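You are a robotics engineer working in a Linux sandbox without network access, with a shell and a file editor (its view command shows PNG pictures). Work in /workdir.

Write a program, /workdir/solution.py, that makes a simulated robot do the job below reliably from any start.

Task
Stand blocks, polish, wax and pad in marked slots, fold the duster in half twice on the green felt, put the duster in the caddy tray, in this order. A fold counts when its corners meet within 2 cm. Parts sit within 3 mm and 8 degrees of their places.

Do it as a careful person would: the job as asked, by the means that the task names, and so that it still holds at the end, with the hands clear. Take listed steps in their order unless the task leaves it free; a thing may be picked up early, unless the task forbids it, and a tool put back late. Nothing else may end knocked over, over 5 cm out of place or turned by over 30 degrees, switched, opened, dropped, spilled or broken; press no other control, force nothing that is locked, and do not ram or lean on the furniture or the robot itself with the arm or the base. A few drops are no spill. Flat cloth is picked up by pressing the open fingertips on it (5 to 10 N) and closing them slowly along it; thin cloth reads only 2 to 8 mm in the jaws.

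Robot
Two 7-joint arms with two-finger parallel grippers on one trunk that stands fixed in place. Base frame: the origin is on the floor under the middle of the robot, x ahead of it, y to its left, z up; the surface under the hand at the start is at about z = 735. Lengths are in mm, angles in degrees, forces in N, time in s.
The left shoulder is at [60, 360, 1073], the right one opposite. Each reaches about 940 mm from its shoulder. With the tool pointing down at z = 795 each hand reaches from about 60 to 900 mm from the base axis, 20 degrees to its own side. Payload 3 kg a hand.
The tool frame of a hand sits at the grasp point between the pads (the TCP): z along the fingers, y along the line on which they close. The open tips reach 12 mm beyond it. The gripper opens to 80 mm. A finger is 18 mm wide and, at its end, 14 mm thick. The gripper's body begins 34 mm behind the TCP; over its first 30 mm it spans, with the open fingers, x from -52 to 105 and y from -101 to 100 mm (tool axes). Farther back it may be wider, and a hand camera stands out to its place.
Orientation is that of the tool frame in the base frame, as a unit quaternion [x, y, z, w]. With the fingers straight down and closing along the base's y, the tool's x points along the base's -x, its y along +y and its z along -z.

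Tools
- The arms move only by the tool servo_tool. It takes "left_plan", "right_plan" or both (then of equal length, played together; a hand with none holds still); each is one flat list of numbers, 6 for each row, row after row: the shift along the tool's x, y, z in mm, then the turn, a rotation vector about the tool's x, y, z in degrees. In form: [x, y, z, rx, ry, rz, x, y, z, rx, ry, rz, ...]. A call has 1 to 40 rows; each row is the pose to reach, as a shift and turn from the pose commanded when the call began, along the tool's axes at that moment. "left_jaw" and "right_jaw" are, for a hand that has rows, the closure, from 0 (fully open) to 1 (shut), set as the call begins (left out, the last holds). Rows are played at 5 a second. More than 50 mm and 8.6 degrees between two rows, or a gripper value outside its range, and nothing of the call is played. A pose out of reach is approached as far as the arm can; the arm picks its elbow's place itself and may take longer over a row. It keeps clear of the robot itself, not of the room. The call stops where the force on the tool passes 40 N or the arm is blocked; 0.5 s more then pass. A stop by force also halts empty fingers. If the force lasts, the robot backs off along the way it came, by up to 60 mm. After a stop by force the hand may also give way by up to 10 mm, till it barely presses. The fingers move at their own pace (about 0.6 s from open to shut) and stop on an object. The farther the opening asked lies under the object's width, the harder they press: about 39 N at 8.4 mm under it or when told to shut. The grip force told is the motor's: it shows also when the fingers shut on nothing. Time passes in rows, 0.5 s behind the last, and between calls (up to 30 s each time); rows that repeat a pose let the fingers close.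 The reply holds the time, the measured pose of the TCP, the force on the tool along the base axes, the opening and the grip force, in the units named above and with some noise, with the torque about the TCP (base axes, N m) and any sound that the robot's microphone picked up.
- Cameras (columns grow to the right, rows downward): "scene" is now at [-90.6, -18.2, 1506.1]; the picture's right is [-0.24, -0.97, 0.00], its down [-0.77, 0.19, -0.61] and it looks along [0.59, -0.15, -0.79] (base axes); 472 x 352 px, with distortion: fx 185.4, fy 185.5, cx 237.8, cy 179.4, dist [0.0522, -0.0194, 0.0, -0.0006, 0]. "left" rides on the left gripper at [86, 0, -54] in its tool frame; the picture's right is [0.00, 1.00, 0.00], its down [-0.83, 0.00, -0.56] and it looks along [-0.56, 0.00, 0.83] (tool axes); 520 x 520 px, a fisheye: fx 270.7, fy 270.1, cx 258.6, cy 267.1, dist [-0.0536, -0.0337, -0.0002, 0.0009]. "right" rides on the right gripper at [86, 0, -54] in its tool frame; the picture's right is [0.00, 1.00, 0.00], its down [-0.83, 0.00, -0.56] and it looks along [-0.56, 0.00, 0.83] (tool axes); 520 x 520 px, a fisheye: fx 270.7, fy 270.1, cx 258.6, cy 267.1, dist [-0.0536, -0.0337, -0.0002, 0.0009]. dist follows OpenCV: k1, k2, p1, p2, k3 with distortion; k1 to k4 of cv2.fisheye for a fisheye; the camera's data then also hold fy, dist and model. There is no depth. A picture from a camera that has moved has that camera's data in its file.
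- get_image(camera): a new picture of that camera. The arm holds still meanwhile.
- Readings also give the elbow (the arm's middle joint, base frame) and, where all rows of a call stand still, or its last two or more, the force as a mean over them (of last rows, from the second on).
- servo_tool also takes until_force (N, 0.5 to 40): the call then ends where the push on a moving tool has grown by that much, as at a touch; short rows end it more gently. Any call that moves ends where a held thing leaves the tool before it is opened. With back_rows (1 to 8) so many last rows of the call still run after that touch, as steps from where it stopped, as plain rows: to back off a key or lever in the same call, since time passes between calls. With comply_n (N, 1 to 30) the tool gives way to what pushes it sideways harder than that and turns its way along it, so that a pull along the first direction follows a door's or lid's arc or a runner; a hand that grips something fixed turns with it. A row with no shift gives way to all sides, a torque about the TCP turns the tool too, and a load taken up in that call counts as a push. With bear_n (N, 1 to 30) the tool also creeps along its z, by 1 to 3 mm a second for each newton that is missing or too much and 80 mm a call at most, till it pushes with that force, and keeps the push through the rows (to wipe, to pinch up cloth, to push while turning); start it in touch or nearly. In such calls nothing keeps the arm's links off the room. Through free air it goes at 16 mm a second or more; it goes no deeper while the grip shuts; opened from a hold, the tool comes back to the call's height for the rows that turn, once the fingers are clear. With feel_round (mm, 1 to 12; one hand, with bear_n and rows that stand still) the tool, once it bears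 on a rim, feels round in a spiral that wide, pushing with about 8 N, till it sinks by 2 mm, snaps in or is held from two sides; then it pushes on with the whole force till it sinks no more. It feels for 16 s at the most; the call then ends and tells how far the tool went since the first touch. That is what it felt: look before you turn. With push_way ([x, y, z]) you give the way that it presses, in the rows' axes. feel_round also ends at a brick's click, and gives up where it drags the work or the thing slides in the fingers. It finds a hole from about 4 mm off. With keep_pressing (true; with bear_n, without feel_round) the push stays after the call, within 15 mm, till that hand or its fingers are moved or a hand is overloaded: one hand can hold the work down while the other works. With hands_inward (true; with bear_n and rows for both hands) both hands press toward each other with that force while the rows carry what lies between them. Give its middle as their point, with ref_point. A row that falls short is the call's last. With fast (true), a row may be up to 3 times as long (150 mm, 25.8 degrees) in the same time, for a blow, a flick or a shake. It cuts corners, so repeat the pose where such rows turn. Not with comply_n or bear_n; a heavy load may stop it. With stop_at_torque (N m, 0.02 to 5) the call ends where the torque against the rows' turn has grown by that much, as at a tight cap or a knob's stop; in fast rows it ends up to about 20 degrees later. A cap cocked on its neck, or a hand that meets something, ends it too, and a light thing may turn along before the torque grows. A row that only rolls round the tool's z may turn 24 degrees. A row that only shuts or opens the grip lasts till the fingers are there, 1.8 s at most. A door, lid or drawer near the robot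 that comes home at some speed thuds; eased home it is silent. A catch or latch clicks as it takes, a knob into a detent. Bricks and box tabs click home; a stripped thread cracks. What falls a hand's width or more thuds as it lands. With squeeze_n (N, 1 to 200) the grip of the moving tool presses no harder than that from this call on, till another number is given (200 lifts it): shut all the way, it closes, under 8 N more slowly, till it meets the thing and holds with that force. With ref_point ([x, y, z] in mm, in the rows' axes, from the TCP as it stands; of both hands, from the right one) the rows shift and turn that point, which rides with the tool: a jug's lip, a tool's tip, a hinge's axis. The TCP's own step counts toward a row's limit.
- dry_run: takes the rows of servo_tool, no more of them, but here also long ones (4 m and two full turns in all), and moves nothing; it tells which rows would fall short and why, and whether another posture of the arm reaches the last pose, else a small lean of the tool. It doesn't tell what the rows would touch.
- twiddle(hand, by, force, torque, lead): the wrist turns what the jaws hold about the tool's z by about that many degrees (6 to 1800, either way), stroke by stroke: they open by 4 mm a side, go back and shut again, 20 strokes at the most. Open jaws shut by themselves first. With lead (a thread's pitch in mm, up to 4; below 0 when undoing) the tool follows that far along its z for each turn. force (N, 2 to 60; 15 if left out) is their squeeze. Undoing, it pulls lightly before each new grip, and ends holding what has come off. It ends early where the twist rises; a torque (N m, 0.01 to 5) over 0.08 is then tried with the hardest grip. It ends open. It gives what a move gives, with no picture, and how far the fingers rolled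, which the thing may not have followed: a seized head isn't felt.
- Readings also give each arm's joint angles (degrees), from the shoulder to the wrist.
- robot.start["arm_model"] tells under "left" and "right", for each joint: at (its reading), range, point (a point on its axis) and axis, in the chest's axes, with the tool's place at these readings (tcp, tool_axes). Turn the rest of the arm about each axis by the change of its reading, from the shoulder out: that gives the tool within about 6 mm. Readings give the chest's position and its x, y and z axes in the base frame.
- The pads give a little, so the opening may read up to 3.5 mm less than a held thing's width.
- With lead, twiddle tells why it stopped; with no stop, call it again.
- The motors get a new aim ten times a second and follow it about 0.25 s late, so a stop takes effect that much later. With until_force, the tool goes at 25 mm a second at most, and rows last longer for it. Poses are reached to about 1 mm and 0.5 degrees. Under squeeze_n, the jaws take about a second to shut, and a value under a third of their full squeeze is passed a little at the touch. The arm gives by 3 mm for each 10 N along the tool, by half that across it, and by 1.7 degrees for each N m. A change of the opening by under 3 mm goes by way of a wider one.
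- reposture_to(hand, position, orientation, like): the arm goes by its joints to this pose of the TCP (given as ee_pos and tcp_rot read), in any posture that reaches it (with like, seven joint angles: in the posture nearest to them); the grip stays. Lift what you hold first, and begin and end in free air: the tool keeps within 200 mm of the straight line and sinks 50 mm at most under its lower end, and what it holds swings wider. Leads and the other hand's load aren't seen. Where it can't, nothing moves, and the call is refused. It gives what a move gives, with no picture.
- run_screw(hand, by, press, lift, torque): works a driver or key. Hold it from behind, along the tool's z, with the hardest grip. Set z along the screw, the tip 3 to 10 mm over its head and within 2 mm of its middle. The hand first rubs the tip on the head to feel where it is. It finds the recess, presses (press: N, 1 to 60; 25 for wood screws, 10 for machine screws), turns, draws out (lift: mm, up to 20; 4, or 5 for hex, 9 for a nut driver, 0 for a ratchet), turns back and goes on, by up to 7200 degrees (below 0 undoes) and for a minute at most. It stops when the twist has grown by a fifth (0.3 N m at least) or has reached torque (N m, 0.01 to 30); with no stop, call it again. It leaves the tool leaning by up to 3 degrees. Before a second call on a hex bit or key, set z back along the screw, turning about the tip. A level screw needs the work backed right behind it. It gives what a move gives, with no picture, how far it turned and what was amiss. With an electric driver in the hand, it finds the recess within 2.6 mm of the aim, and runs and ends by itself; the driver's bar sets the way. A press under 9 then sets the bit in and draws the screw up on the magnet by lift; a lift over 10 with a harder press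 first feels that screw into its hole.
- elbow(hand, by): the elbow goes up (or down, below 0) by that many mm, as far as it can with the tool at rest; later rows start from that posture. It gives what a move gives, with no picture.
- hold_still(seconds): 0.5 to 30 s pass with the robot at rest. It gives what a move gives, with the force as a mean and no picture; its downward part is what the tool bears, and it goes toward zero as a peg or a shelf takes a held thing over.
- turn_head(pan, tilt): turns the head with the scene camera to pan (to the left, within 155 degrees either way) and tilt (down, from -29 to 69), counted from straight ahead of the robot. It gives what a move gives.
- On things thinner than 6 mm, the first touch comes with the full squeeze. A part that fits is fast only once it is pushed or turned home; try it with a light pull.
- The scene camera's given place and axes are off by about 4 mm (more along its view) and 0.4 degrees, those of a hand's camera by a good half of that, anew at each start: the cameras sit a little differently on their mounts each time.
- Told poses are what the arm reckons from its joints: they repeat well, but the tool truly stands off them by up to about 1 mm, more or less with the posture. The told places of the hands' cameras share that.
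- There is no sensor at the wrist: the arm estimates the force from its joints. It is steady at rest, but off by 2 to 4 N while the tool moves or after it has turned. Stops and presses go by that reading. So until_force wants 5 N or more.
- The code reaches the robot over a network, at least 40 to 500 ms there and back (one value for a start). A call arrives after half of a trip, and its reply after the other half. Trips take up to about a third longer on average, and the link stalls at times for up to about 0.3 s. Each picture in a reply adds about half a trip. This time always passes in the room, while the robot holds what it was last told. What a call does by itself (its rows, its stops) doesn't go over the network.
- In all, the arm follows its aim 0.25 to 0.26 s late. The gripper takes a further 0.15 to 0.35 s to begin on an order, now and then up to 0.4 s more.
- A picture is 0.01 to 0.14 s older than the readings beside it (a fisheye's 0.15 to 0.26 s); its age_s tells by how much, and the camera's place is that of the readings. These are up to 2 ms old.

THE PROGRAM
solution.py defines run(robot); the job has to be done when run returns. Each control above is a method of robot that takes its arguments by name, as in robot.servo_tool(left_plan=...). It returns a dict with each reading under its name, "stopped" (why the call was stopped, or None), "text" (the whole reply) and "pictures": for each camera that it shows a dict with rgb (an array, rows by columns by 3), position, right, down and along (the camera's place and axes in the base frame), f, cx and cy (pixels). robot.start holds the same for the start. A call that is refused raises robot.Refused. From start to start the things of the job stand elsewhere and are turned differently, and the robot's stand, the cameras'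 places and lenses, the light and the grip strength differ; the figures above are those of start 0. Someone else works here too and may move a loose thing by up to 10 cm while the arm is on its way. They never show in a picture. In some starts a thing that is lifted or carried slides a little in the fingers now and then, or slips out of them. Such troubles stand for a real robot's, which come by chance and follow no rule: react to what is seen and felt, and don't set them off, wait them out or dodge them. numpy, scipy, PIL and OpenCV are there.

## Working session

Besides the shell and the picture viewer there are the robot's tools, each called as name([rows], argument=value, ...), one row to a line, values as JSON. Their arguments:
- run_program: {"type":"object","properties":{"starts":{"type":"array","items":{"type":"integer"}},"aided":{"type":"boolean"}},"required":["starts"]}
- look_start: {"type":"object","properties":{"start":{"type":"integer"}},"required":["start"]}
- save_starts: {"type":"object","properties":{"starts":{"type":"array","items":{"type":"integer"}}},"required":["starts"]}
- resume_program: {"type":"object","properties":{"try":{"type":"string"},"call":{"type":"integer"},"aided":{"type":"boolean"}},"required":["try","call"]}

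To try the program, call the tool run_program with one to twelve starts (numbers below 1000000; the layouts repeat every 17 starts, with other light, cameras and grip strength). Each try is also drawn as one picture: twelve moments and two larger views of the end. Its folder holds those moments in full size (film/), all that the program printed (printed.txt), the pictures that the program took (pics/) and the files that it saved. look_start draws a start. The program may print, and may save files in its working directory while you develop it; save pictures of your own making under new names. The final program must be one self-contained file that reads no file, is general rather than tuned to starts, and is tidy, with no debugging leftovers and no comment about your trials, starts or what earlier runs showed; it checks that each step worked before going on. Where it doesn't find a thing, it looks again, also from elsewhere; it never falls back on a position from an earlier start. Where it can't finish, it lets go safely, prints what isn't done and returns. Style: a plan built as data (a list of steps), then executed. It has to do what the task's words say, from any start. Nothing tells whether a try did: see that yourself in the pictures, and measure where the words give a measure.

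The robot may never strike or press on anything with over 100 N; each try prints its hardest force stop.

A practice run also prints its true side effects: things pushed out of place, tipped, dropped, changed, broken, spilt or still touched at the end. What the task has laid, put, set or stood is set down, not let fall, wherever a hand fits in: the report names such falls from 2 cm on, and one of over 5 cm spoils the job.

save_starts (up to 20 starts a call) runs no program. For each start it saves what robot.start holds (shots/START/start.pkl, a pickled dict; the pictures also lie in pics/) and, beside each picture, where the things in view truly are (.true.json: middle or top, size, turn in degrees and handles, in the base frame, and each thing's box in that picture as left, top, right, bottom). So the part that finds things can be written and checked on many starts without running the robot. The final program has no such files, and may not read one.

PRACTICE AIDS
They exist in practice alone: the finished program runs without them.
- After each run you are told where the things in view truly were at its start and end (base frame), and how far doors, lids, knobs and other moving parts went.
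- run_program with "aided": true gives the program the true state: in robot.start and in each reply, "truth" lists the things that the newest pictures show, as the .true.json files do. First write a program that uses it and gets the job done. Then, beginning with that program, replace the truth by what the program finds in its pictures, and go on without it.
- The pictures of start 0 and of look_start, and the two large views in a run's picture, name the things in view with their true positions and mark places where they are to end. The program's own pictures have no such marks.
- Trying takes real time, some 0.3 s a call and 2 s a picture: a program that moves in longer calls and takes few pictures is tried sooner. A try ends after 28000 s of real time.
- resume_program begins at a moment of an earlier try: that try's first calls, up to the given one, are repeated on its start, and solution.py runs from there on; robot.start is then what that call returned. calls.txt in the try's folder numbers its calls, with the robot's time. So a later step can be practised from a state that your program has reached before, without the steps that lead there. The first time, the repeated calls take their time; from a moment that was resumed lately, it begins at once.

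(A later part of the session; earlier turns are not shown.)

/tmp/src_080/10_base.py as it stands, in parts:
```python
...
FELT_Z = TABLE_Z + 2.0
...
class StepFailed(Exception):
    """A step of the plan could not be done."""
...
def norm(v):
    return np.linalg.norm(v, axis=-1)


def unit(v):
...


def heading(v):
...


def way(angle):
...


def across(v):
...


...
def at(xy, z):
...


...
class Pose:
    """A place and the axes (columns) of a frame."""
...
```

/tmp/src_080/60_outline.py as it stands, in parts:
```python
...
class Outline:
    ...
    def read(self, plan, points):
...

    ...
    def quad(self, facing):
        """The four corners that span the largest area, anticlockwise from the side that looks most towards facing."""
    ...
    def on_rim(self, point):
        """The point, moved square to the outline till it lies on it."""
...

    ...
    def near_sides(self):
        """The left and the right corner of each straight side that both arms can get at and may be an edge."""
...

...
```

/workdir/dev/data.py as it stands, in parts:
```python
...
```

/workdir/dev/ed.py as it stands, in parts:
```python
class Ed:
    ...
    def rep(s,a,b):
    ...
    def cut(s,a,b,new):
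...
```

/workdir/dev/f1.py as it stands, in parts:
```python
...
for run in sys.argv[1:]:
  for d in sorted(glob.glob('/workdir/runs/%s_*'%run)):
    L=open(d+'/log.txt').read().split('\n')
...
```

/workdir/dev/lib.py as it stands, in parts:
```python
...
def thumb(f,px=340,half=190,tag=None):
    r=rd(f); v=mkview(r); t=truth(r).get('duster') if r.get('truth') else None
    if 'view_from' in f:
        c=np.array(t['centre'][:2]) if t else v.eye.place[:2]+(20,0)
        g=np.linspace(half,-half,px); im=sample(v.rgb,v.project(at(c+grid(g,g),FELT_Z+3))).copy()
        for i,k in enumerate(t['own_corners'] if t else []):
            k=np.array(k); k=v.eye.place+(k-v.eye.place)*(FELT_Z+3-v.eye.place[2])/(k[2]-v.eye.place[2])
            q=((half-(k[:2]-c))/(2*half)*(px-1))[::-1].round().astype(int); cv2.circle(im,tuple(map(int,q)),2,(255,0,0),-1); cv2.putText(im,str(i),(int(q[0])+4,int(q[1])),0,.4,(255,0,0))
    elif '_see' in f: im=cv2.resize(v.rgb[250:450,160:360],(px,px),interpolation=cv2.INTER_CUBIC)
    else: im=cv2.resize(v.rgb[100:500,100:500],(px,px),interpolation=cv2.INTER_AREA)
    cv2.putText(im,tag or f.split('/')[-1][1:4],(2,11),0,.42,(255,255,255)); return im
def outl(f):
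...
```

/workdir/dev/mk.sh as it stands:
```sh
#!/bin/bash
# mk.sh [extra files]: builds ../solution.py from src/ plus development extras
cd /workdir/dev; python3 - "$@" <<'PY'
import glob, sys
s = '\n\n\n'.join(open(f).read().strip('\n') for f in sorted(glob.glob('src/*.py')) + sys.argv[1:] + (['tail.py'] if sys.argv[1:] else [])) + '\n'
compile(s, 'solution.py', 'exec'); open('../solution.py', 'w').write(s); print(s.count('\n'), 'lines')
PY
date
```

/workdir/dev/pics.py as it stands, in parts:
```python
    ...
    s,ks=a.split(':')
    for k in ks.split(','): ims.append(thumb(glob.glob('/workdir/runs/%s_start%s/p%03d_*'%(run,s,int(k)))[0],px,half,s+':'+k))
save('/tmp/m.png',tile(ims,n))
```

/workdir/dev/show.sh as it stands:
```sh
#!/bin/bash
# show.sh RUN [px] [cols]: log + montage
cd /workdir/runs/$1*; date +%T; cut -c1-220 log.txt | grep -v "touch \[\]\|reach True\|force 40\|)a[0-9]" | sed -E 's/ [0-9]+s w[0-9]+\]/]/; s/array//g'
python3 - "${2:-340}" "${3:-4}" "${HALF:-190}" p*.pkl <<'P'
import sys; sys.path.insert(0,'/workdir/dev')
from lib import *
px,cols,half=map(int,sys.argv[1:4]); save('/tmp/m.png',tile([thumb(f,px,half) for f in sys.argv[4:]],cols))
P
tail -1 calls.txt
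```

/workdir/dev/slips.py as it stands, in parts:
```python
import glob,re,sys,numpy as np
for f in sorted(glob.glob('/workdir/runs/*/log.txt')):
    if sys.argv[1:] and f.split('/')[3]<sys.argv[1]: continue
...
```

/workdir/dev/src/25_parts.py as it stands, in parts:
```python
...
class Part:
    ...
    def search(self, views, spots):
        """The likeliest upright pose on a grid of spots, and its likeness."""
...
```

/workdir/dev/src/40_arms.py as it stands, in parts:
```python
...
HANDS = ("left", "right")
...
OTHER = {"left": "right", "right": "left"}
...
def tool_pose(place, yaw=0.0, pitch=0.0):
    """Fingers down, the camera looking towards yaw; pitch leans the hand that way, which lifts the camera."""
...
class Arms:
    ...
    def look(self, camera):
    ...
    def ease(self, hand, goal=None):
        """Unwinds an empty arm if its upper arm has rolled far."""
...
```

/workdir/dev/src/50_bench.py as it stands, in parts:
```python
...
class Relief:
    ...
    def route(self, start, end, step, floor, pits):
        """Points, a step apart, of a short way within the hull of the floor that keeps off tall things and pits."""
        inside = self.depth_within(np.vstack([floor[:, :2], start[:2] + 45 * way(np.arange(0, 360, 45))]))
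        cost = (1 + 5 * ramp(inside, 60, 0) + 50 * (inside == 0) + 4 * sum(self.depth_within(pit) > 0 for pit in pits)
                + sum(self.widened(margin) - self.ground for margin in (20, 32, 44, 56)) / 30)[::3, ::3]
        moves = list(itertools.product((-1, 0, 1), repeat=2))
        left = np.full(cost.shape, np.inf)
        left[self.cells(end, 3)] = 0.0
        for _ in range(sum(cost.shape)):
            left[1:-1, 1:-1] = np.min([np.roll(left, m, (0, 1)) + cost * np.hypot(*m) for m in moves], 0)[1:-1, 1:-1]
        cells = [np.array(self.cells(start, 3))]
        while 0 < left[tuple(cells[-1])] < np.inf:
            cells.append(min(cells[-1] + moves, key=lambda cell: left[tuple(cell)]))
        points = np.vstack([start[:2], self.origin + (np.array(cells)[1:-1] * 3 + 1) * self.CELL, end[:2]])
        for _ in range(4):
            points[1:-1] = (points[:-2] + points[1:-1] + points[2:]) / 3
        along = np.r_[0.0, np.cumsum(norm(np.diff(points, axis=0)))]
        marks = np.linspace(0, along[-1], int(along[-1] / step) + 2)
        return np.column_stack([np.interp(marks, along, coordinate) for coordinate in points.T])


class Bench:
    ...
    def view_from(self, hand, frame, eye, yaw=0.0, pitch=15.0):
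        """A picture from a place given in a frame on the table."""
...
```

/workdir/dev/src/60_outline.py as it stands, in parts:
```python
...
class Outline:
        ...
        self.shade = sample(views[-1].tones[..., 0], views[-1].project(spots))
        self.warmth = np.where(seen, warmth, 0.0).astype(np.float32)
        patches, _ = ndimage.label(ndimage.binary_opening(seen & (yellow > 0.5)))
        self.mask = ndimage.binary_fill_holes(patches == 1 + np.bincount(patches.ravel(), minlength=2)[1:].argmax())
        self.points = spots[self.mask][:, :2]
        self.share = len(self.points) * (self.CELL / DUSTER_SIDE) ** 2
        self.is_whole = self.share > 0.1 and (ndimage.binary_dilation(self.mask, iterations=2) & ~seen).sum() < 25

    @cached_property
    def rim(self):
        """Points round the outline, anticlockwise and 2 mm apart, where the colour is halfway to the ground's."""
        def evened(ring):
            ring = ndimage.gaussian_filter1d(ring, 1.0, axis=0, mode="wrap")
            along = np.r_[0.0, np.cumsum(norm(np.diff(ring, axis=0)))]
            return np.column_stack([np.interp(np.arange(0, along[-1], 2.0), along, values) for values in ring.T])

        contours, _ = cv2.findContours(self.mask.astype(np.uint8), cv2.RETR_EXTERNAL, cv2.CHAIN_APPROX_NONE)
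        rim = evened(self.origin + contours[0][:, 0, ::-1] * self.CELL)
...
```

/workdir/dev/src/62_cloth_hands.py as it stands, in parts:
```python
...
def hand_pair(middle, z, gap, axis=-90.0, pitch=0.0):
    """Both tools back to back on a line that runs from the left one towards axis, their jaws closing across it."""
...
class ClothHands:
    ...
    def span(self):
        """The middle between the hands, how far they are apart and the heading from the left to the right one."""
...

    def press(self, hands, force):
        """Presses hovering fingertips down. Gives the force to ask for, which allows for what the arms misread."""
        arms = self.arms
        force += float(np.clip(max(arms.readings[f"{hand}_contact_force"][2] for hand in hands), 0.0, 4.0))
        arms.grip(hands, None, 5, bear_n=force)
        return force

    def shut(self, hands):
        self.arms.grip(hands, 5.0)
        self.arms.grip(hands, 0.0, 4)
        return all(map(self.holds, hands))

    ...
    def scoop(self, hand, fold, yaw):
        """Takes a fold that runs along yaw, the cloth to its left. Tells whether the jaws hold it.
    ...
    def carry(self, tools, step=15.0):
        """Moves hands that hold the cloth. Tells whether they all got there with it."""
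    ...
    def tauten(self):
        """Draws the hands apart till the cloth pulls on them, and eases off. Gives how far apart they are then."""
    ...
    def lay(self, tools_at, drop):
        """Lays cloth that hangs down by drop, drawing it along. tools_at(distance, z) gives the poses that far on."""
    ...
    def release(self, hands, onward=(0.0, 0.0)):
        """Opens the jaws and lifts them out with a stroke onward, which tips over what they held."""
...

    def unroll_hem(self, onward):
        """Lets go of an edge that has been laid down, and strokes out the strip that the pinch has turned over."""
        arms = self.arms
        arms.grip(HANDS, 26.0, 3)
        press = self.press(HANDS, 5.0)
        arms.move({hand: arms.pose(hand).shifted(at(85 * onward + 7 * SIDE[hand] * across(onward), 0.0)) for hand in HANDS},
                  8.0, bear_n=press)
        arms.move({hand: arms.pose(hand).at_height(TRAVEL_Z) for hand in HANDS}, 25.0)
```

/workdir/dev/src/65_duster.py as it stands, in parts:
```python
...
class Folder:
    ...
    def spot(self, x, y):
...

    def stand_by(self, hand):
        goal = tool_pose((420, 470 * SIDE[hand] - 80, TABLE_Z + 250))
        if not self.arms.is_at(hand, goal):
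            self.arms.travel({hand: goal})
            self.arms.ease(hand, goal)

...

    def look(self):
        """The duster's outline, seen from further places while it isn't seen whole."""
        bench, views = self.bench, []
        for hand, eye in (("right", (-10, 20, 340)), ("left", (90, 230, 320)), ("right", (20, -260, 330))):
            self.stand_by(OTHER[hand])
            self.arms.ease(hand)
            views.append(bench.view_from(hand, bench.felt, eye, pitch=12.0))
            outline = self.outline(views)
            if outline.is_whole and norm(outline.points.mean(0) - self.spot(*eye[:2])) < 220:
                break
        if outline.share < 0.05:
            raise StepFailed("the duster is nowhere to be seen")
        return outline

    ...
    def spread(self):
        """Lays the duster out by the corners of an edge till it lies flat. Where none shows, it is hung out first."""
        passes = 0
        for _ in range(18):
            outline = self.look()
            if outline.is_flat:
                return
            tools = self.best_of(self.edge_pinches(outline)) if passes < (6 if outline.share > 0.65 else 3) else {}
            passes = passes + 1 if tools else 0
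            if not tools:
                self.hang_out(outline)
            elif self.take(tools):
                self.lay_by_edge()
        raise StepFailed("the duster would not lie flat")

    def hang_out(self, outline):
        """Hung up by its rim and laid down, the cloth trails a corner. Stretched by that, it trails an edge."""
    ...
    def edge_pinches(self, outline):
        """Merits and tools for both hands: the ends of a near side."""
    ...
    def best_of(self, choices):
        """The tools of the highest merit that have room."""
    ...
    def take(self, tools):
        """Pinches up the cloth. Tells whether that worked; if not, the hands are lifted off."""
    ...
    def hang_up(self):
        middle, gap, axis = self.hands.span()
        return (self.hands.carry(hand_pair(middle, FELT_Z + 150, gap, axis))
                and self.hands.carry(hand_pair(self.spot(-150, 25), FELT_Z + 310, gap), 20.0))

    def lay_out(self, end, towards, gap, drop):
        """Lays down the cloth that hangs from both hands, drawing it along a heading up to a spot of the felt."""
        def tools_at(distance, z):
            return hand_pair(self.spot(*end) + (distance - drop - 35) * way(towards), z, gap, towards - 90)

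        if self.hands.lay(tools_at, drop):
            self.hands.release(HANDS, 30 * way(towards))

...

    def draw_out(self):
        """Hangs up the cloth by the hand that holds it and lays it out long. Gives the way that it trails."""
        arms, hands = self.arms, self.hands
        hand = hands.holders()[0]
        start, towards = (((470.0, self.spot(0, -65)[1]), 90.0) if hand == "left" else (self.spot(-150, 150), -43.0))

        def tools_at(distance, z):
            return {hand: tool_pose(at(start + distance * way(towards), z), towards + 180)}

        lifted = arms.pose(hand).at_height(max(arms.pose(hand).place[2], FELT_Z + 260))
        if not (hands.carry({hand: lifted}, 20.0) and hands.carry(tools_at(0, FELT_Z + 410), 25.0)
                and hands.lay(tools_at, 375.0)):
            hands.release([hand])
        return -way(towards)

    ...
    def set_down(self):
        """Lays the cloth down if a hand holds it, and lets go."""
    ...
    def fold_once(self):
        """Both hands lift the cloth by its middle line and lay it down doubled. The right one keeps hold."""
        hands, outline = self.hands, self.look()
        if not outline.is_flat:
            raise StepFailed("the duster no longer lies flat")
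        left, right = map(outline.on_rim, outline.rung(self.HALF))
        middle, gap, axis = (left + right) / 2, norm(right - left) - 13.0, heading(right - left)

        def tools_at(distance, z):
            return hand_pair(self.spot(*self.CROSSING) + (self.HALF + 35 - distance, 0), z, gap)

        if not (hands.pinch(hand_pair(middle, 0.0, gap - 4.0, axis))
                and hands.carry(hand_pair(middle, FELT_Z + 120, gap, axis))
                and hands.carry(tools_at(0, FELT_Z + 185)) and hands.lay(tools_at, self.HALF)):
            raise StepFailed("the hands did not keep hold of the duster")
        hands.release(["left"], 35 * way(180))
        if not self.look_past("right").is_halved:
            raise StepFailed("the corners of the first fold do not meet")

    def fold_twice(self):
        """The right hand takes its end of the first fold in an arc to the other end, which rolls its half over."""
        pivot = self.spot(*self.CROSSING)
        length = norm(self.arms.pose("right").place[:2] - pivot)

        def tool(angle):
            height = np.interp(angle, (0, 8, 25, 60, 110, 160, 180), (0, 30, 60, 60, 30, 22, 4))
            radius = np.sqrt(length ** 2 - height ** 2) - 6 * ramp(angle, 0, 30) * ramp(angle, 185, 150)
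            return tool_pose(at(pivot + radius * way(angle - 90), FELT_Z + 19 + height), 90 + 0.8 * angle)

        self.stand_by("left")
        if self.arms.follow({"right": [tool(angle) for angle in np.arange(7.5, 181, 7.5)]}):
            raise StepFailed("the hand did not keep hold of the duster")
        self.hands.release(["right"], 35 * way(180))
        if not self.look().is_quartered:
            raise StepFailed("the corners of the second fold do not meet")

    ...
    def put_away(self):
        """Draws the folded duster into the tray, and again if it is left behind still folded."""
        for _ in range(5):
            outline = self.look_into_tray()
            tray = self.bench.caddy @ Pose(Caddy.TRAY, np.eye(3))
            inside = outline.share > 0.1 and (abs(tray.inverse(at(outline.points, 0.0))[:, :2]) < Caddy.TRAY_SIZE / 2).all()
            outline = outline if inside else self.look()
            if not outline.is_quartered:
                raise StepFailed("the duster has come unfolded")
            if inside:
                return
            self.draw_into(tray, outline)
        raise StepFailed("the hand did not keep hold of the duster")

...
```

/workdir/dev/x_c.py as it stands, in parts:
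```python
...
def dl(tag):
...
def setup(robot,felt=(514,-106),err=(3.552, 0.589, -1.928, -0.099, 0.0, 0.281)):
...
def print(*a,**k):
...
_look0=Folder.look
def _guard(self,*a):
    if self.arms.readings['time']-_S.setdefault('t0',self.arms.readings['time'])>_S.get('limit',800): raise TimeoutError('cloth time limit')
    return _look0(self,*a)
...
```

resume_program(try="086_start45", call=301, aided=true)

```text
start 45: the program ran to its end; ended at 630 s after 22 calls; force stops 1, the hardest at 40 N; side effects: none; picture: runs/088_start45/film.png
truly, at the start (base frame, mm): purple sanding block middle [378.0, 11.0, 767.0], turned 9.0 degrees; red sanding block middle [509.0, 240.0, 765.0], turned -142.0 degrees; orange sanding block middle [416.0, 279.0, 765.0], turned 173.0 degrees; green sanding block middle [484.0, 55.0, 767.0], turned 94.0 degrees; blue sanding block middle [489.0, 173.0, 765.0], turned -102.0 degrees; polish bottle middle [570.0, 246.0, 782.0], turned -79.0 degrees; wax tin middle [401.0, 190.0, 762.0], turned 154.0 degrees; buffing pad middle [311.0, 203.0, 773.0], turned -74.0 degrees; duster middle [684.0, 224.0, 752.0], its own corners [[620.0, 305.0, 736.0], [704.0, 322.0, 746.0], [693.0, 132.0, 736.0], [584.0, 206.0, 736.0]], 26% lying open; green felt top [464.0, -56.0, 737.0], turned 90.0 degrees; caddy tray top [576.0, -386.0, 741.0], turned -90.0 degrees; finishing caddy middle [492.0, -386.0, 752.0], turned -90.0 degrees
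truly, at the end (base frame, mm): purple sanding block middle [341.0, -292.0, 773.0], turned -90.0 degrees; red sanding block middle [342.0, -339.0, 773.0], turned 90.0 degrees; orange sanding block middle [342.0, -386.0, 773.0], turned 90.0 degrees; green sanding block middle [341.0, -433.0, 773.0], turned 90.0 degrees; blue sanding block middle [342.0, -480.0, 773.0], turned 91.0 degrees; polish bottle middle [420.0, -309.0, 790.0], turned -78.0 degrees; wax tin middle [421.0, -386.0, 770.0], turned 133.0 degrees; buffing pad middle [421.0, -464.0, 781.0], turned -74.0 degrees; duster middle [596.0, -31.0, 738.0], its own corners [[579.0, -208.0, 750.0], [398.0, -52.0, 738.0], [584.0, 169.0, 736.0], [734.0, 34.0, 743.0]], 87% lying open; green felt top [464.0, -56.0, 737.0], turned 90.0 degrees; caddy tray top [576.0, -386.0, 741.0], turned -90.0 degrees
```

```bash
cd /workdir/dev; HALF=215 ./show.sh 088 270 7 | cut -c1-120
```

```text
10:12:39
[4] go open 0.82 top 754.0 [[515,-166,753],[337,-27,738],[543,175,736],[668,75,744]] 01:226 02:342 12:288 03:285 13:346 
[6] go open 0.82 top 755.0 [[516,-164,751],[337,-27,738],[543,175,736],[668,75,744]] 01:225 02:340 12:288 03:283 13:346 
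[9] drag open 0.84 top 752.0 [[538,-175,752],[347,-22,738],[561,169,736],[686,64,743]] 01:245 02:345 12:286 03:281 13:34
[11] drag open 0.86 top 752.0 [[555,-188,752],[367,-32,738],[553,184,736],[706,53,744]] 01:244 02:372 12:285 03:284 13:3
[13] drag open 0.87 top 752.0 [[573,-201,752],[386,-42,738],[573,177,736],[726,43,743]] 01:245 02:378 12:287 03:288 13:3
[15] drag open 0.87 top 750.0 [[581,-210,749],[398,-52,738],[584,169,736],[735,34,742]] 01:242 02:379 12:288 03:288 13:3
[19] unwind (left) -> None [-2.6, -22.5, 2.6, 149.4, 1.0, 53.0, -0.7]
[22] end open 0.87 top 750.0 [[579,-208,750],[398,-52,738],[584,169,736],[734,34,743]] 01:239 02:377 12:288 03:287 13:34
323 630.4 s get_image
```

View /tmp/m.png

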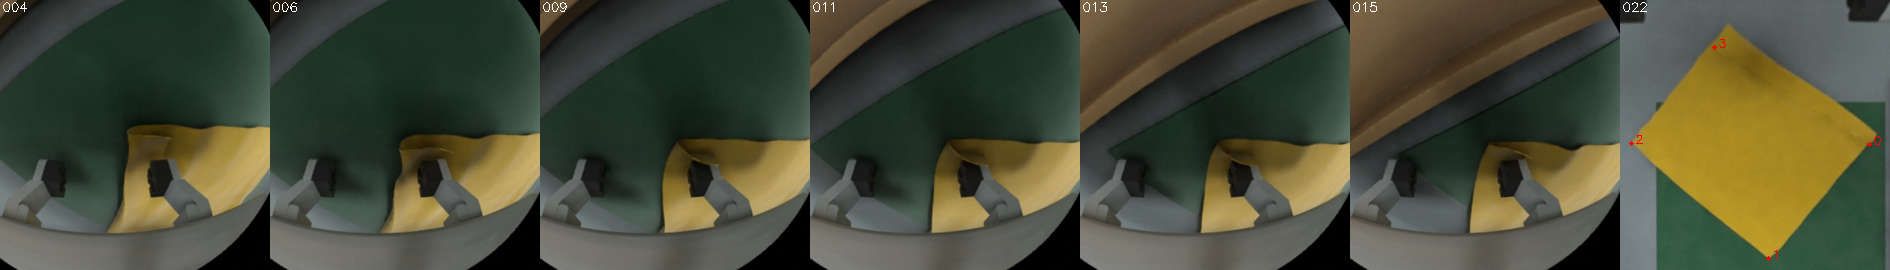

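```bash
cd /workdir/dev; cat > x_e.py <<'E'
def run(robot):
    arms,b,f=setup(robot,(464,-56),[0.206,0.777,-1.511,-0.072,0.09,0.065])
    gap=f.hands.span()[1]; arms.look('scene'); dl('hang')
    for d,y,h in ((0,-60,282),(70,-30,233),(190,50,125),(305,130,19),(330,190,19)):
        f.hands.carry(hand_pair(f.spot(-150+d,y),FELT_Z+h,gap),14); arms.look('scene'); dl('lay')
    f.hands.release(HANDS,(30,0)); f.stand_by('left'); b.view_from('right',b.felt,(50,140,340),pitch=12); dl('end')
E
./mk.sh dbg.py x_c.py x_e.py; sed -i "s/    else: im=cv2.resize(v.rgb\[100:500/    elif 'scene' in f: im=cv2.resize(v.rgb[70:250,110:290],(px,px),interpolation=cv2.INTER_CUBIC)\n&/" lib.py
```

```text
2311 lines
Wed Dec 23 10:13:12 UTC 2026
```

resume_program(try="086_start45", call=322, aided=true)

```text
start 45: the program ran to its end; ended at 678 s after 16 calls; force stops 0; side effects: none; picture: runs/089_start45/film.png
truly, at the start (base frame, mm): purple sanding block middle [378.0, 11.0, 767.0], turned 9.0 degrees; red sanding block middle [509.0, 240.0, 765.0], turned -142.0 degrees; orange sanding block middle [416.0, 279.0, 765.0], turned 173.0 degrees; green sanding block middle [484.0, 55.0, 767.0], turned 94.0 degrees; blue sanding block middle [489.0, 173.0, 765.0], turned -102.0 degrees; polish bottle middle [570.0, 246.0, 782.0], turned -79.0 degrees; wax tin middle [401.0, 190.0, 762.0], turned 154.0 degrees; buffing pad middle [311.0, 203.0, 773.0], turned -74.0 degrees; duster middle [684.0, 224.0, 752.0], its own corners [[620.0, 305.0, 736.0], [704.0, 322.0, 746.0], [693.0, 132.0, 736.0], [584.0, 206.0, 736.0]], 26% lying open; green felt top [464.0, -56.0, 737.0], turned 90.0 degrees; caddy tray top [576.0, -386.0, 741.0], turned -90.0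 degrees; finishing caddy middle [492.0, -386.0, 752.0], turned -90.0 degrees
truly, at the end (base frame, mm): purple sanding block middle [341.0, -292.0, 773.0], turned -90.0 degrees; red sanding block middle [342.0, -339.0, 773.0], turned 90.0 degrees; orange sanding block middle [342.0, -386.0, 773.0], turned 90.0 degrees; green sanding block middle [341.0, -433.0, 773.0], turned 90.0 degrees; blue sanding block middle [342.0, -480.0, 773.0], turned 91.0 degrees; polish bottle middle [420.0, -309.0, 790.0], turned -78.0 degrees; wax tin middle [421.0, -386.0, 770.0], turned 133.0 degrees; buffing pad middle [421.0, -464.0, 781.0], turned -74.0 degrees; duster middle [566.0, 111.0, 739.0], its own corners [[640.0, 37.0, 757.0], [621.0, 263.0, 737.0], [418.0, 236.0, 736.0], [453.0, -53.0, 743.0]], 77% lying open; green felt top [464.0, -56.0, 737.0], turned 90.0 degrees; caddy tray top [576.0, -386.0, 741.0], turned -90.0 degrees
```

```bash
cd /workdir/dev; HALF=215 ./show.sh 089 270 7 | cut -c1-120
```

```text
10:17:55
[1] hang open 0.12 top 1048.0 [[301,-136,1030],[302,97,1007],[308,107,799],[360,-135,795]] 01:234 02:335 12:208 03:242 1
[3] lay open 0.12 top 1020.0 [[301,-221,1001],[303,12,978],[315,24,770],[358,-224,766]] 01:234 02:337 12:208 03:241 13:3
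[5] lay open 0.14 top 972.0 [[371,-191,953],[373,42,930],[365,42,738],[400,-199,739]] 01:234 02:317 12:192 03:216 13:308
[7] lay open 0.44 top 864.0 [[491,-111,844],[492,122,822],[357,51,738],[415,-188,742]] 01:234 02:235 12:174 03:148 13:32
[9] lay open 0.72 top 759.0 [[606,-31,741],[591,202,736],[393,178,736],[428,-111,742]] 01:233 02:298 12:199 03:195 13:35
[11] lay open 0.73 top 757.0 [[631,29,741],[615,263,736],[418,236,736],[453,-54,743]] 01:234 02:297 12:198 03:196 13:356
[16] end open 0.77 top 758.0 [[640,37,757],[621,263,737],[418,236,736],[453,-53,743]] 01:227 02:298 12:204 03:208 13:357
338 678.2 s get_image
```

View /tmp/m.png

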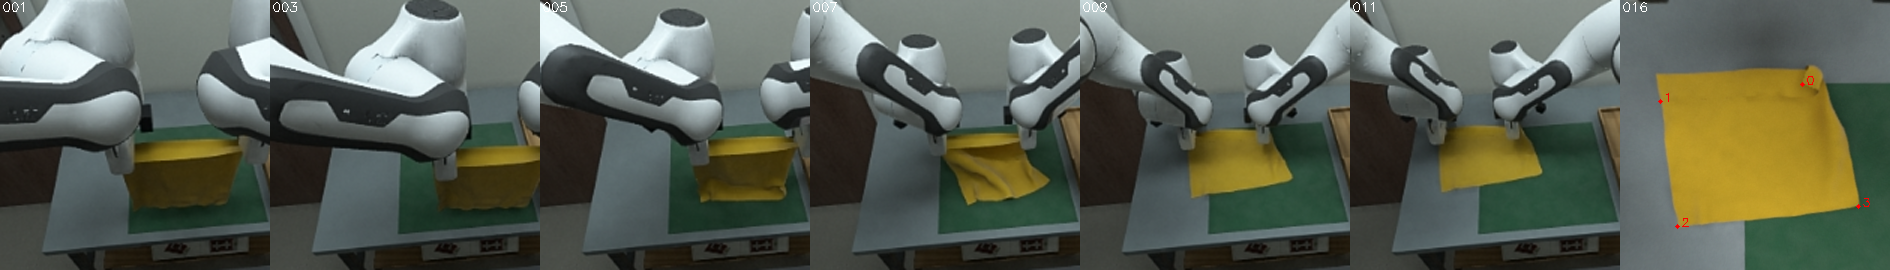

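```bash
cd /workdir/dev; cat > fs.py <<'E'
import glob,re,sys
from lib import *
for d in sorted(sum((glob.glob('/workdir/runs/%s_*'%r) for r in sys.argv[1:]),[])):
    L=open(d+'/log.txt').read().split('\n'); look=None
    for i,l in enumerate(L):
        if '] look ' in l: look=int(l[1:].split()[0])
        if '] shut' in l and l.count('array')==2: P=np.array([eval(x) for x in re.findall(r'array\((\[[^\]]*\])\)',l)])[:,:2]
        if '] tauten' in l:
            gap=float(l.split('tauten')[1].split()[0]); nx=next((x for x in L[i:] if '] look ' in x),None)
            if not nx: continue
            C=np.array(eval(re.search(r'\[\[.*\]\]',nx)[0]),float)[:,:2]; felt=np.array(eval(re.search(r"'ERR', (\[.*?\])",'\n'.join(L))[1]))
            end,t=((155,25),0) if gap>215 else ((118,112),32)
            dev=[norm(C-(felt+end+s*(gap/2+26)*way(t+90)-240*way(t))).min() for s in (1,-1)]
            o,_,_=outl(glob.glob(d+'/p%03d_*'%look)[0]); u=unit(P[1]-P[0])
            cs=min(o.near_sides(),key=lambda c:norm(c[0].tip-P[0])+norm(c[1].tip-P[1]),default=None)
            if not cs: continue
            ins=[abs((c.tip-p)@u) for c,p in zip(cs,P)]; cr=o.read(o.creases,o.points); a=(o.points-P.mean(0))@u
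            side=norm(cs[0].tip-cs[1].tip)
            print(d[-11:].replace('_start',':'),look,'gap%d'%gap,'side%d'%side,'dev%4d%4d'%tuple(dev),'L' if dev[0]>dev[1]+12 else 'R' if dev[1]>dev[0]+12 else '-','ins%3d%3d'%tuple(ins),'lk %.1f %.1f'%(cs[0].likeness,cs[1].likeness),'cr%4d%4d'%(cr[a<-50].sum(),cr[a>50].sum()),'sh%.2f'%o.share)
E
python3 fs.py 080 082 | grep -v " - "
```

```text
080:52 253 gap204 side262 dev  68 165 R ins 29 69 lk 1.0 0.1 cr   7  93 sh0.48
080:52 275 gap206 side247 dev  67   4 L ins 37 29 lk 0.4 0.4 cr  78 129 sh0.53
080:52 349 gap179 side214 dev  79 127 R ins 38 38 lk 1.0 0.2 cr 273 196 sh0.46
080:52 373 gap168 side208 dev  44  29 L ins 27 28 lk 0.9 0.0 cr 165 205 sh0.49
080:53 243 gap177 side291 dev  19  70 R ins 32 98 lk 1.0 0.2 cr 505 111 sh0.41
080:54 189 gap143 side224 dev  32 167 R ins 28 56 lk 1.0 0.1 cr   5 130 sh0.44
080:54 326 gap246 side297 dev  23   8 L ins 27 27 lk 1.0 1.0 cr   2   8 sh0.63
080:55 242 gap226 side291 dev  96 183 R ins 25 92 lk 1.0 0.6 cr 375   8 sh0.46
080:55 264 gap168 side254 dev 141  47 L ins 41 45 lk 0.6 0.5 cr 268 166 sh0.43
080:55 297 gap165 side237 dev  95 142 R ins 43 28 lk 0.1 0.8 cr 309 422 sh0.54
080:55 358 gap286 side291 dev 144 175 R ins 27 28 lk 1.0 1.0 cr 241 150 sh0.42
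080:57 334 gap169 side277 dev  43 178 R ins 26 89 lk 1.0 0.1 cr  77 130 sh0.49
080:57 366 gap170 side256 dev  22  35 R ins 25 67 lk 1.0 0.3 cr 390  49 sh0.42
080:57 388 gap204 side251 dev  16  51 R ins 27 31 lk 0.7 1.0 cr 341 177 sh0.67
080:57 448 gap148 side258 dev  67  31 L ins 31 79 lk 0.5 0.1 cr  42 418 sh0.44
080:57 470 gap199 side239 dev  25  58 R ins 28 27 lk 1.0 1.0 cr  81 649 sh0.80
080:60 281 gap156 side217 dev  63  49 L ins 29 35 lk 1.0 1.0 cr 280 113 sh0.48
080:60 326 gap242 side281 dev  40  27 L ins 26 27 lk 1.0 1.0 cr 316 498 sh0.77
080:60 369 gap194 side252 dev  72  13 L ins 29 28 lk 0.6 1.0 cr 299 108 sh0.79
080:62 227 gap140 side261 dev  35   4 L ins 27 92 lk 1.0 0.3 cr 100 272 sh0.42
080:62 350 gap245 side300 dev  88 158 R ins 28 28 lk 1.0 1.0 cr   4   3 sh0.52
082:52 249 gap205 side242 dev  75 156 R ins 32 67 lk 1.0 0.0 cr 110  84 sh0.43
082:52 273 gap218 side253 dev  66  18 L ins 25 29 lk 0.5 1.0 cr 151 184 sh0.54
082:52 317 gap236 side260 dev  52  20 L ins 28 28 lk 1.0 1.0 cr 587  65 sh0.76
082:52 339 gap196 side257 dev  51  36 L ins 33 27 lk 0.4 1.0 cr 207  29 sh0.74
082:52 361 gap189 side246 dev  33  15 L ins 27 28 lk 0.3 1.0 cr 468  42 sh0.76
082:52 422 gap235 side288 dev  28   4 L ins 26 28 lk 1.0 1.0 cr  21  27 sh0.67
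082:53 221 gap174 side288 dev  25  57 R ins 33 87 lk 1.0 0.6 cr 155 125 sh0.41
082:53 243 gap219 side278 dev  14  48 R ins 28 35 lk 1.0 0.9 cr  40 694 sh0.78
082:54 202 gap166 side218 dev  33 154 R ins 30 44 lk 1.0 0.7 cr  18 161 sh0.43
082:54 226 gap231 side261 dev  57  30 L ins 25 28 lk 0.7 0.9 cr 300  68 sh0.48
082:54 269 gap204 side273 dev  72  41 L ins 44 27 lk 0.9 1.0 cr 565  37 sh0.75
082:54 291 gap231 side278 dev  37  22 L ins 33 27 lk 0.9 1.0 cr 608  46 sh0.74
082:54 405 gap176 side252 dev 151 105 L ins 55 29 lk 0.9 1.0 cr  71 292 sh0.45
082:54 428 gap178 side278 dev 183 208 R ins 92 31 lk 0.2 0.6 cr 566 202 sh0.43
082:57 284 gap191 side291 dev  10  45 R ins 28 80 lk 1.0 0.3 cr  44  71 sh0.45
082:57 306 gap232 side283 dev  20  69 R ins 26 36 lk 0.9 1.0 cr  24 252 sh0.79
082:57 328 gap208 side259 dev  58  72 R ins 28 27 lk 1.0 0.6 cr  32 858 sh0.75
082:57 350 gap229 side262 dev 101  29 L ins 31 28 lk 0.4 1.0 cr 320  39 sh0.68
082:57 372 gap176 side229 dev  36  16 L ins 29 25 lk 0.0 0.9 cr 171  29 sh0.71
082:57 467 gap205 side259 dev  35 129 R ins 27 81 lk 0.5 0.3 cr 174 211 sh0.47
082:57 489 gap210 side250 dev 154  37 L ins 34 28 lk 1.0 1.0 cr 414 166 sh0.59
082:57 511 gap149 side195 dev 100  70 L ins 27 28 lk 0.8 1.0 cr 296  11 sh0.59
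082:59 213 gap170 side284 dev  23 175 R ins 28 92 lk 1.0 0.5 cr   4  73 sh0.48
082:59 258 gap167 side254 dev 198  88 L ins 26 70 lk 0.8 0.3 cr 544  82 sh0.44
082:59 452 gap197 side257 dev  30 177 R ins 30 62 lk 1.0 0.1 cr 187 226 sh0.41
082:59 474 gap221 side267 dev  42  14 L ins 33 28 lk 0.9 1.0 cr 389  60 sh0.55
082:60 211 gap164 side235 dev  55  90 R ins 27 53 lk 1.0 1.0 cr 245 118 sh0.45
082:60 234 gap225 side249 dev  29   7 L ins 24 28 lk 1.0 1.0 cr 460 115 sh0.67
082:60 352 gap247 side300 dev  85 133 R ins 28 29 lk 1.0 1.0 cr  47 164 sh0.50
082:61 235 gap194 side265 dev  44 180 R ins 30 62 lk 1.0 0.2 cr  36  98 sh0.52
082:61 257 gap249 side259 dev  44  20 L ins 34 27 lk 0.5 1.0 cr 142  12 sh0.56
082:61 315 gap177 side300 dev  58  44 L ins 97 26 lk 0.2 1.0 cr 142 111 sh0.46
082:61 347 gap231 side252 dev  51  11 L ins 25 29 lk 1.0 1.0 cr 211 245 sh0.81
082:62 272 gap228 side258 dev  16  32 R ins 28 26 lk 0.8 0.7 cr  54 189 sh0.77
082:62 429 gap182 side276 dev  47  91 R ins 26 75 lk 1.0 0.5 cr 112  88 sh0.49
082:63 229 gap167 side253 dev  38 182 R ins 30 56 lk 1.0 0.1 cr  73 113 sh0.51
082:63 254 gap224 side261 dev  28  15 L ins 23 36 lk 1.0 0.8 cr 389  72 sh0.47
```

```bash
cd /workdir/dev; python3 - <<'E'
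from ed import Ed
e=Ed('src/62_cloth_hands.py')
e.cut("\n    def unroll_hem",None,"")
e.cut("    def press(self","    def shut(","")
e=Ed('src/65_duster.py')
e.rep('''    def stand_by(self''','''    def floor(self, x, y):
        """A spot of the place for spreading: between the arms and far out, since near a shoulder they press roughly."""
        return np.array([min(self.spot(95, 0)[0], 600.0) + x, y])

    def stand_by(self''')
e.cut("    def look(self)","        if outline.share < 0.05",'''    def look(self, place):
        """The duster's outline, seen from over the place, and from further ones while it isn't seen whole."""
        views = []
        for hand, eye in (("right", place), ("left", self.spot(110, 230)), ("right", self.spot(40, -200))):
            self.stand_by(OTHER[hand])
            self.arms.ease(hand)
            views.append(self.bench.view_from(hand, Pose(at(eye, FELT_Z), np.eye(3)), (-20, 0, 335), pitch=12.0))
            outline = self.outline(views)
            if outline.is_whole and norm(outline.points.mean(0) - eye) < 200:
                break
''')
e.cut("        passes = 0\n","        raise StepFailed(\"the duster would not",'''        passes = drift = 0
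        for _ in range(30):
            outline = self.look(self.floor(0, 0))
            if outline.is_flat and not drift:
                return
            tools = self.best_of(self.edge_pinches(outline)) if passes < (5 if outline.share > 0.65 else 2) else {}
            passes = passes + 1 if tools else 0
            if not tools:
                self.hang_out(outline)
            elif self.take(tools):
                drift = outline.tidier_side(*(tools[hand].place[:2] for hand in HANDS))
                self.lay_by_edge(drift)
''')
e.rep("self.hands.carry(hand_pair(self.spot(-150, 25), FELT_Z + 310, gap), 20.0)","self.hands.carry(hand_pair(self.floor(-200, 0), FELT_Z + 310, gap), 20.0)")
e.cut("    def lay_out(","    def draw_out(",'''    def lay_out(self, ends, towards, gap, drop, drift=0.0):
        """Lays down the cloth that hangs from both hands, along a heading and drifting left, and drags it to the ends."""
        def tools_at(distance, z):
            course = way(towards) + drift / (drop + 35) * way(towards + 90)
            return hand_pair(ends[0] + (distance - drop - 35) * course, z, gap, towards - 90)

        hands = self.hands
        if hands.lay(tools_at, drop) and all(hands.carry(hand_pair(end, FELT_Z + 19, gap, towards - 90)) for end in ends[1:]):
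            hands.release(HANDS, 30 * way(towards))

    def lay_across(self):
        """Lays down the cloth that the hands hold across it, aslant, so that a trailing edge faces the robot."""
        if self.hang_up():
            self.lay_out([self.floor(40, -50)], -25.0, self.hands.span()[1] + 18.0, 240.0)
        self.set_down()

    def lay_by_edge(self, side):
        """Lays the cloth down taut, drifting to its tidier side, which draws out a flap on the other one.

        If much of the held edge hangs over, the tidier side is also turned towards the robot.
        """
        if self.hang_up():
            gap = self.hands.tauten()
            if gap < 215 and side:
                self.lay_out([self.floor(65, 15 + 85 * side)], 32.0 * side, gap, 270.0, 110.0 * side)
            else:
                self.lay_out([self.floor(75, 85 * side), self.floor(125, 0)], 0.0, gap, 270.0, 195.0 * side)
        self.set_down()

''')
e.rep("hands, outline = self.hands, self.look()","hands, outline = self.hands, self.look(self.floor(0, 0))")
e.rep("if not self.look().is_quartered","if not self.look(self.spot(10, 40)).is_quartered")
e.rep("outline if inside else self.look()","outline if inside else self.look(self.spot(10, 40))")
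e=Ed('src/60_outline.py')
e.rep('''    @cached_property
    def near_edge''','''    def tidier_side(self, left, right):
        """1 if the cloth is tidier about the left of two pinches, -1 if about the right one, 0 if it is tidy at both."""
        along, flaws, tips = unit(right - left), [], []
        for pinch, outward in ((left, -along), (right, along)):
            corner = max(self.corners, key=lambda corner: (corner.tip - pinch) @ (outward - 1.2 * across(along)))
            flank = self.points[(self.points - (left + right) / 2) @ outward > 50]
            flaws.append((corner.tip - pinch) @ outward + 40 * (1 - corner.likeness) + self.read(self.creases, flank).sum() / 10)
            tips.append(corner.tip)
        return 0 if max(flaws) < 60 and norm(np.subtract(*tips)) > 282 else np.sign(flaws[1] - flaws[0])

    @cached_property
    def near_edge''')
e=Ed('src/50_bench.py')
e.cut("        moves = list(","        points = np.vstack([start[:2], self.o",'''        moves = [move for move in itertools.product((-1, 0, 1), (-3, -1, 0, 1, 3)) if any(move)]
        left = np.full(cost.shape, np.inf)
        left[self.cells(end, 3)] = 0.0
        for _ in range(sum(cost.shape)):
            onward = np.min([np.roll(left, move, (0, 1)) + cost * np.hypot(*move) for move in moves], 0)
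            left[1:-1, 3:-3] = np.minimum(left, onward)[1:-1, 3:-3]
        cells = [self.cells(start, 3)]
        while 0 < left[cells[-1]] < np.inf:
            cells.append(min((left[tuple(cell)] + cost[cells[-1]] * norm(cell - cells[-1]), tuple(cell))
                             for cell in np.add(cells[-1], moves))[1])
''')
e=Ed('fs.py')
e.cut("            print(d[",None,"""            s=o.tidier_side(*P); print('L' if dev[0]>dev[1]+12 else 'R' if dev[1]>dev[0]+12 else 'clean' if max(dev)<25 else 'both',s)\n""")
E
python3 fs.py 080 082 | sort | uniq -c; sed -i 's/^def _guard(self,\*a):/def _guard(self,*a):/' x_c.py; python3 mock2.py 2>&1 | tail -3
cat > x_e.py <<'E'
def straighten(f,h):
    o=f.look(f.spot(10,40)); a,b=(c.tip for c in o.quad(-90)[:2]); fold,yaw=o.on_rim((a+b)/2),heading(b-a)
    if f.hands.scoop('right',fold,yaw):
        f.hands.carry({'right':tool_pose(at(fold+10*way(yaw-90),FELT_Z+48),yaw)},14.)
        f.hands.lay(lambda d,z:{'right':tool_pose(at(f.spot(0,120-d),z),0)},147)
        f.hands.release(['right'],(0,-20))
    f.set_down(); print(f.look(f.spot(10,10)).is_quartered)
def run(robot):
    arms,b,f=setup(robot,(464,-56),[0.206,0.777,-1.511,-0.072,0.09,0.065])
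    f.spread(); f.fold_once()
    try: f.fold_twice()
    except StepFailed as e: print(e)
    straighten(f,160)
E
./mk.sh dbg.py x_c.py x_e.py; python3 mock.py 1 2>&1 | tail -4
```

```text
     21 L -1.0
      2 L 0
      6 L 1.0
      3 R -1.0
      3 R 0
     23 R 1.0
      3 both -1.0
      3 both 0
      4 both 1.0
      7 clean -1.0
      2 clean 0
      8 clean 1.0
18 0.42258383393274657 1 [(-14, 'G(right w60 False foot [-0. 30. 11.] up [  0.  -57.3])')]
  recheck True
  nudged [  0.1 -40.  105.9]
2327 lines
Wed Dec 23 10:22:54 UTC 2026
ok spread the duster on the felt
ok fold the duster in half
failed fold the duster in half again the corners of the second fold do not meet
failed put the duster in the tray the duster has come unfolded
```

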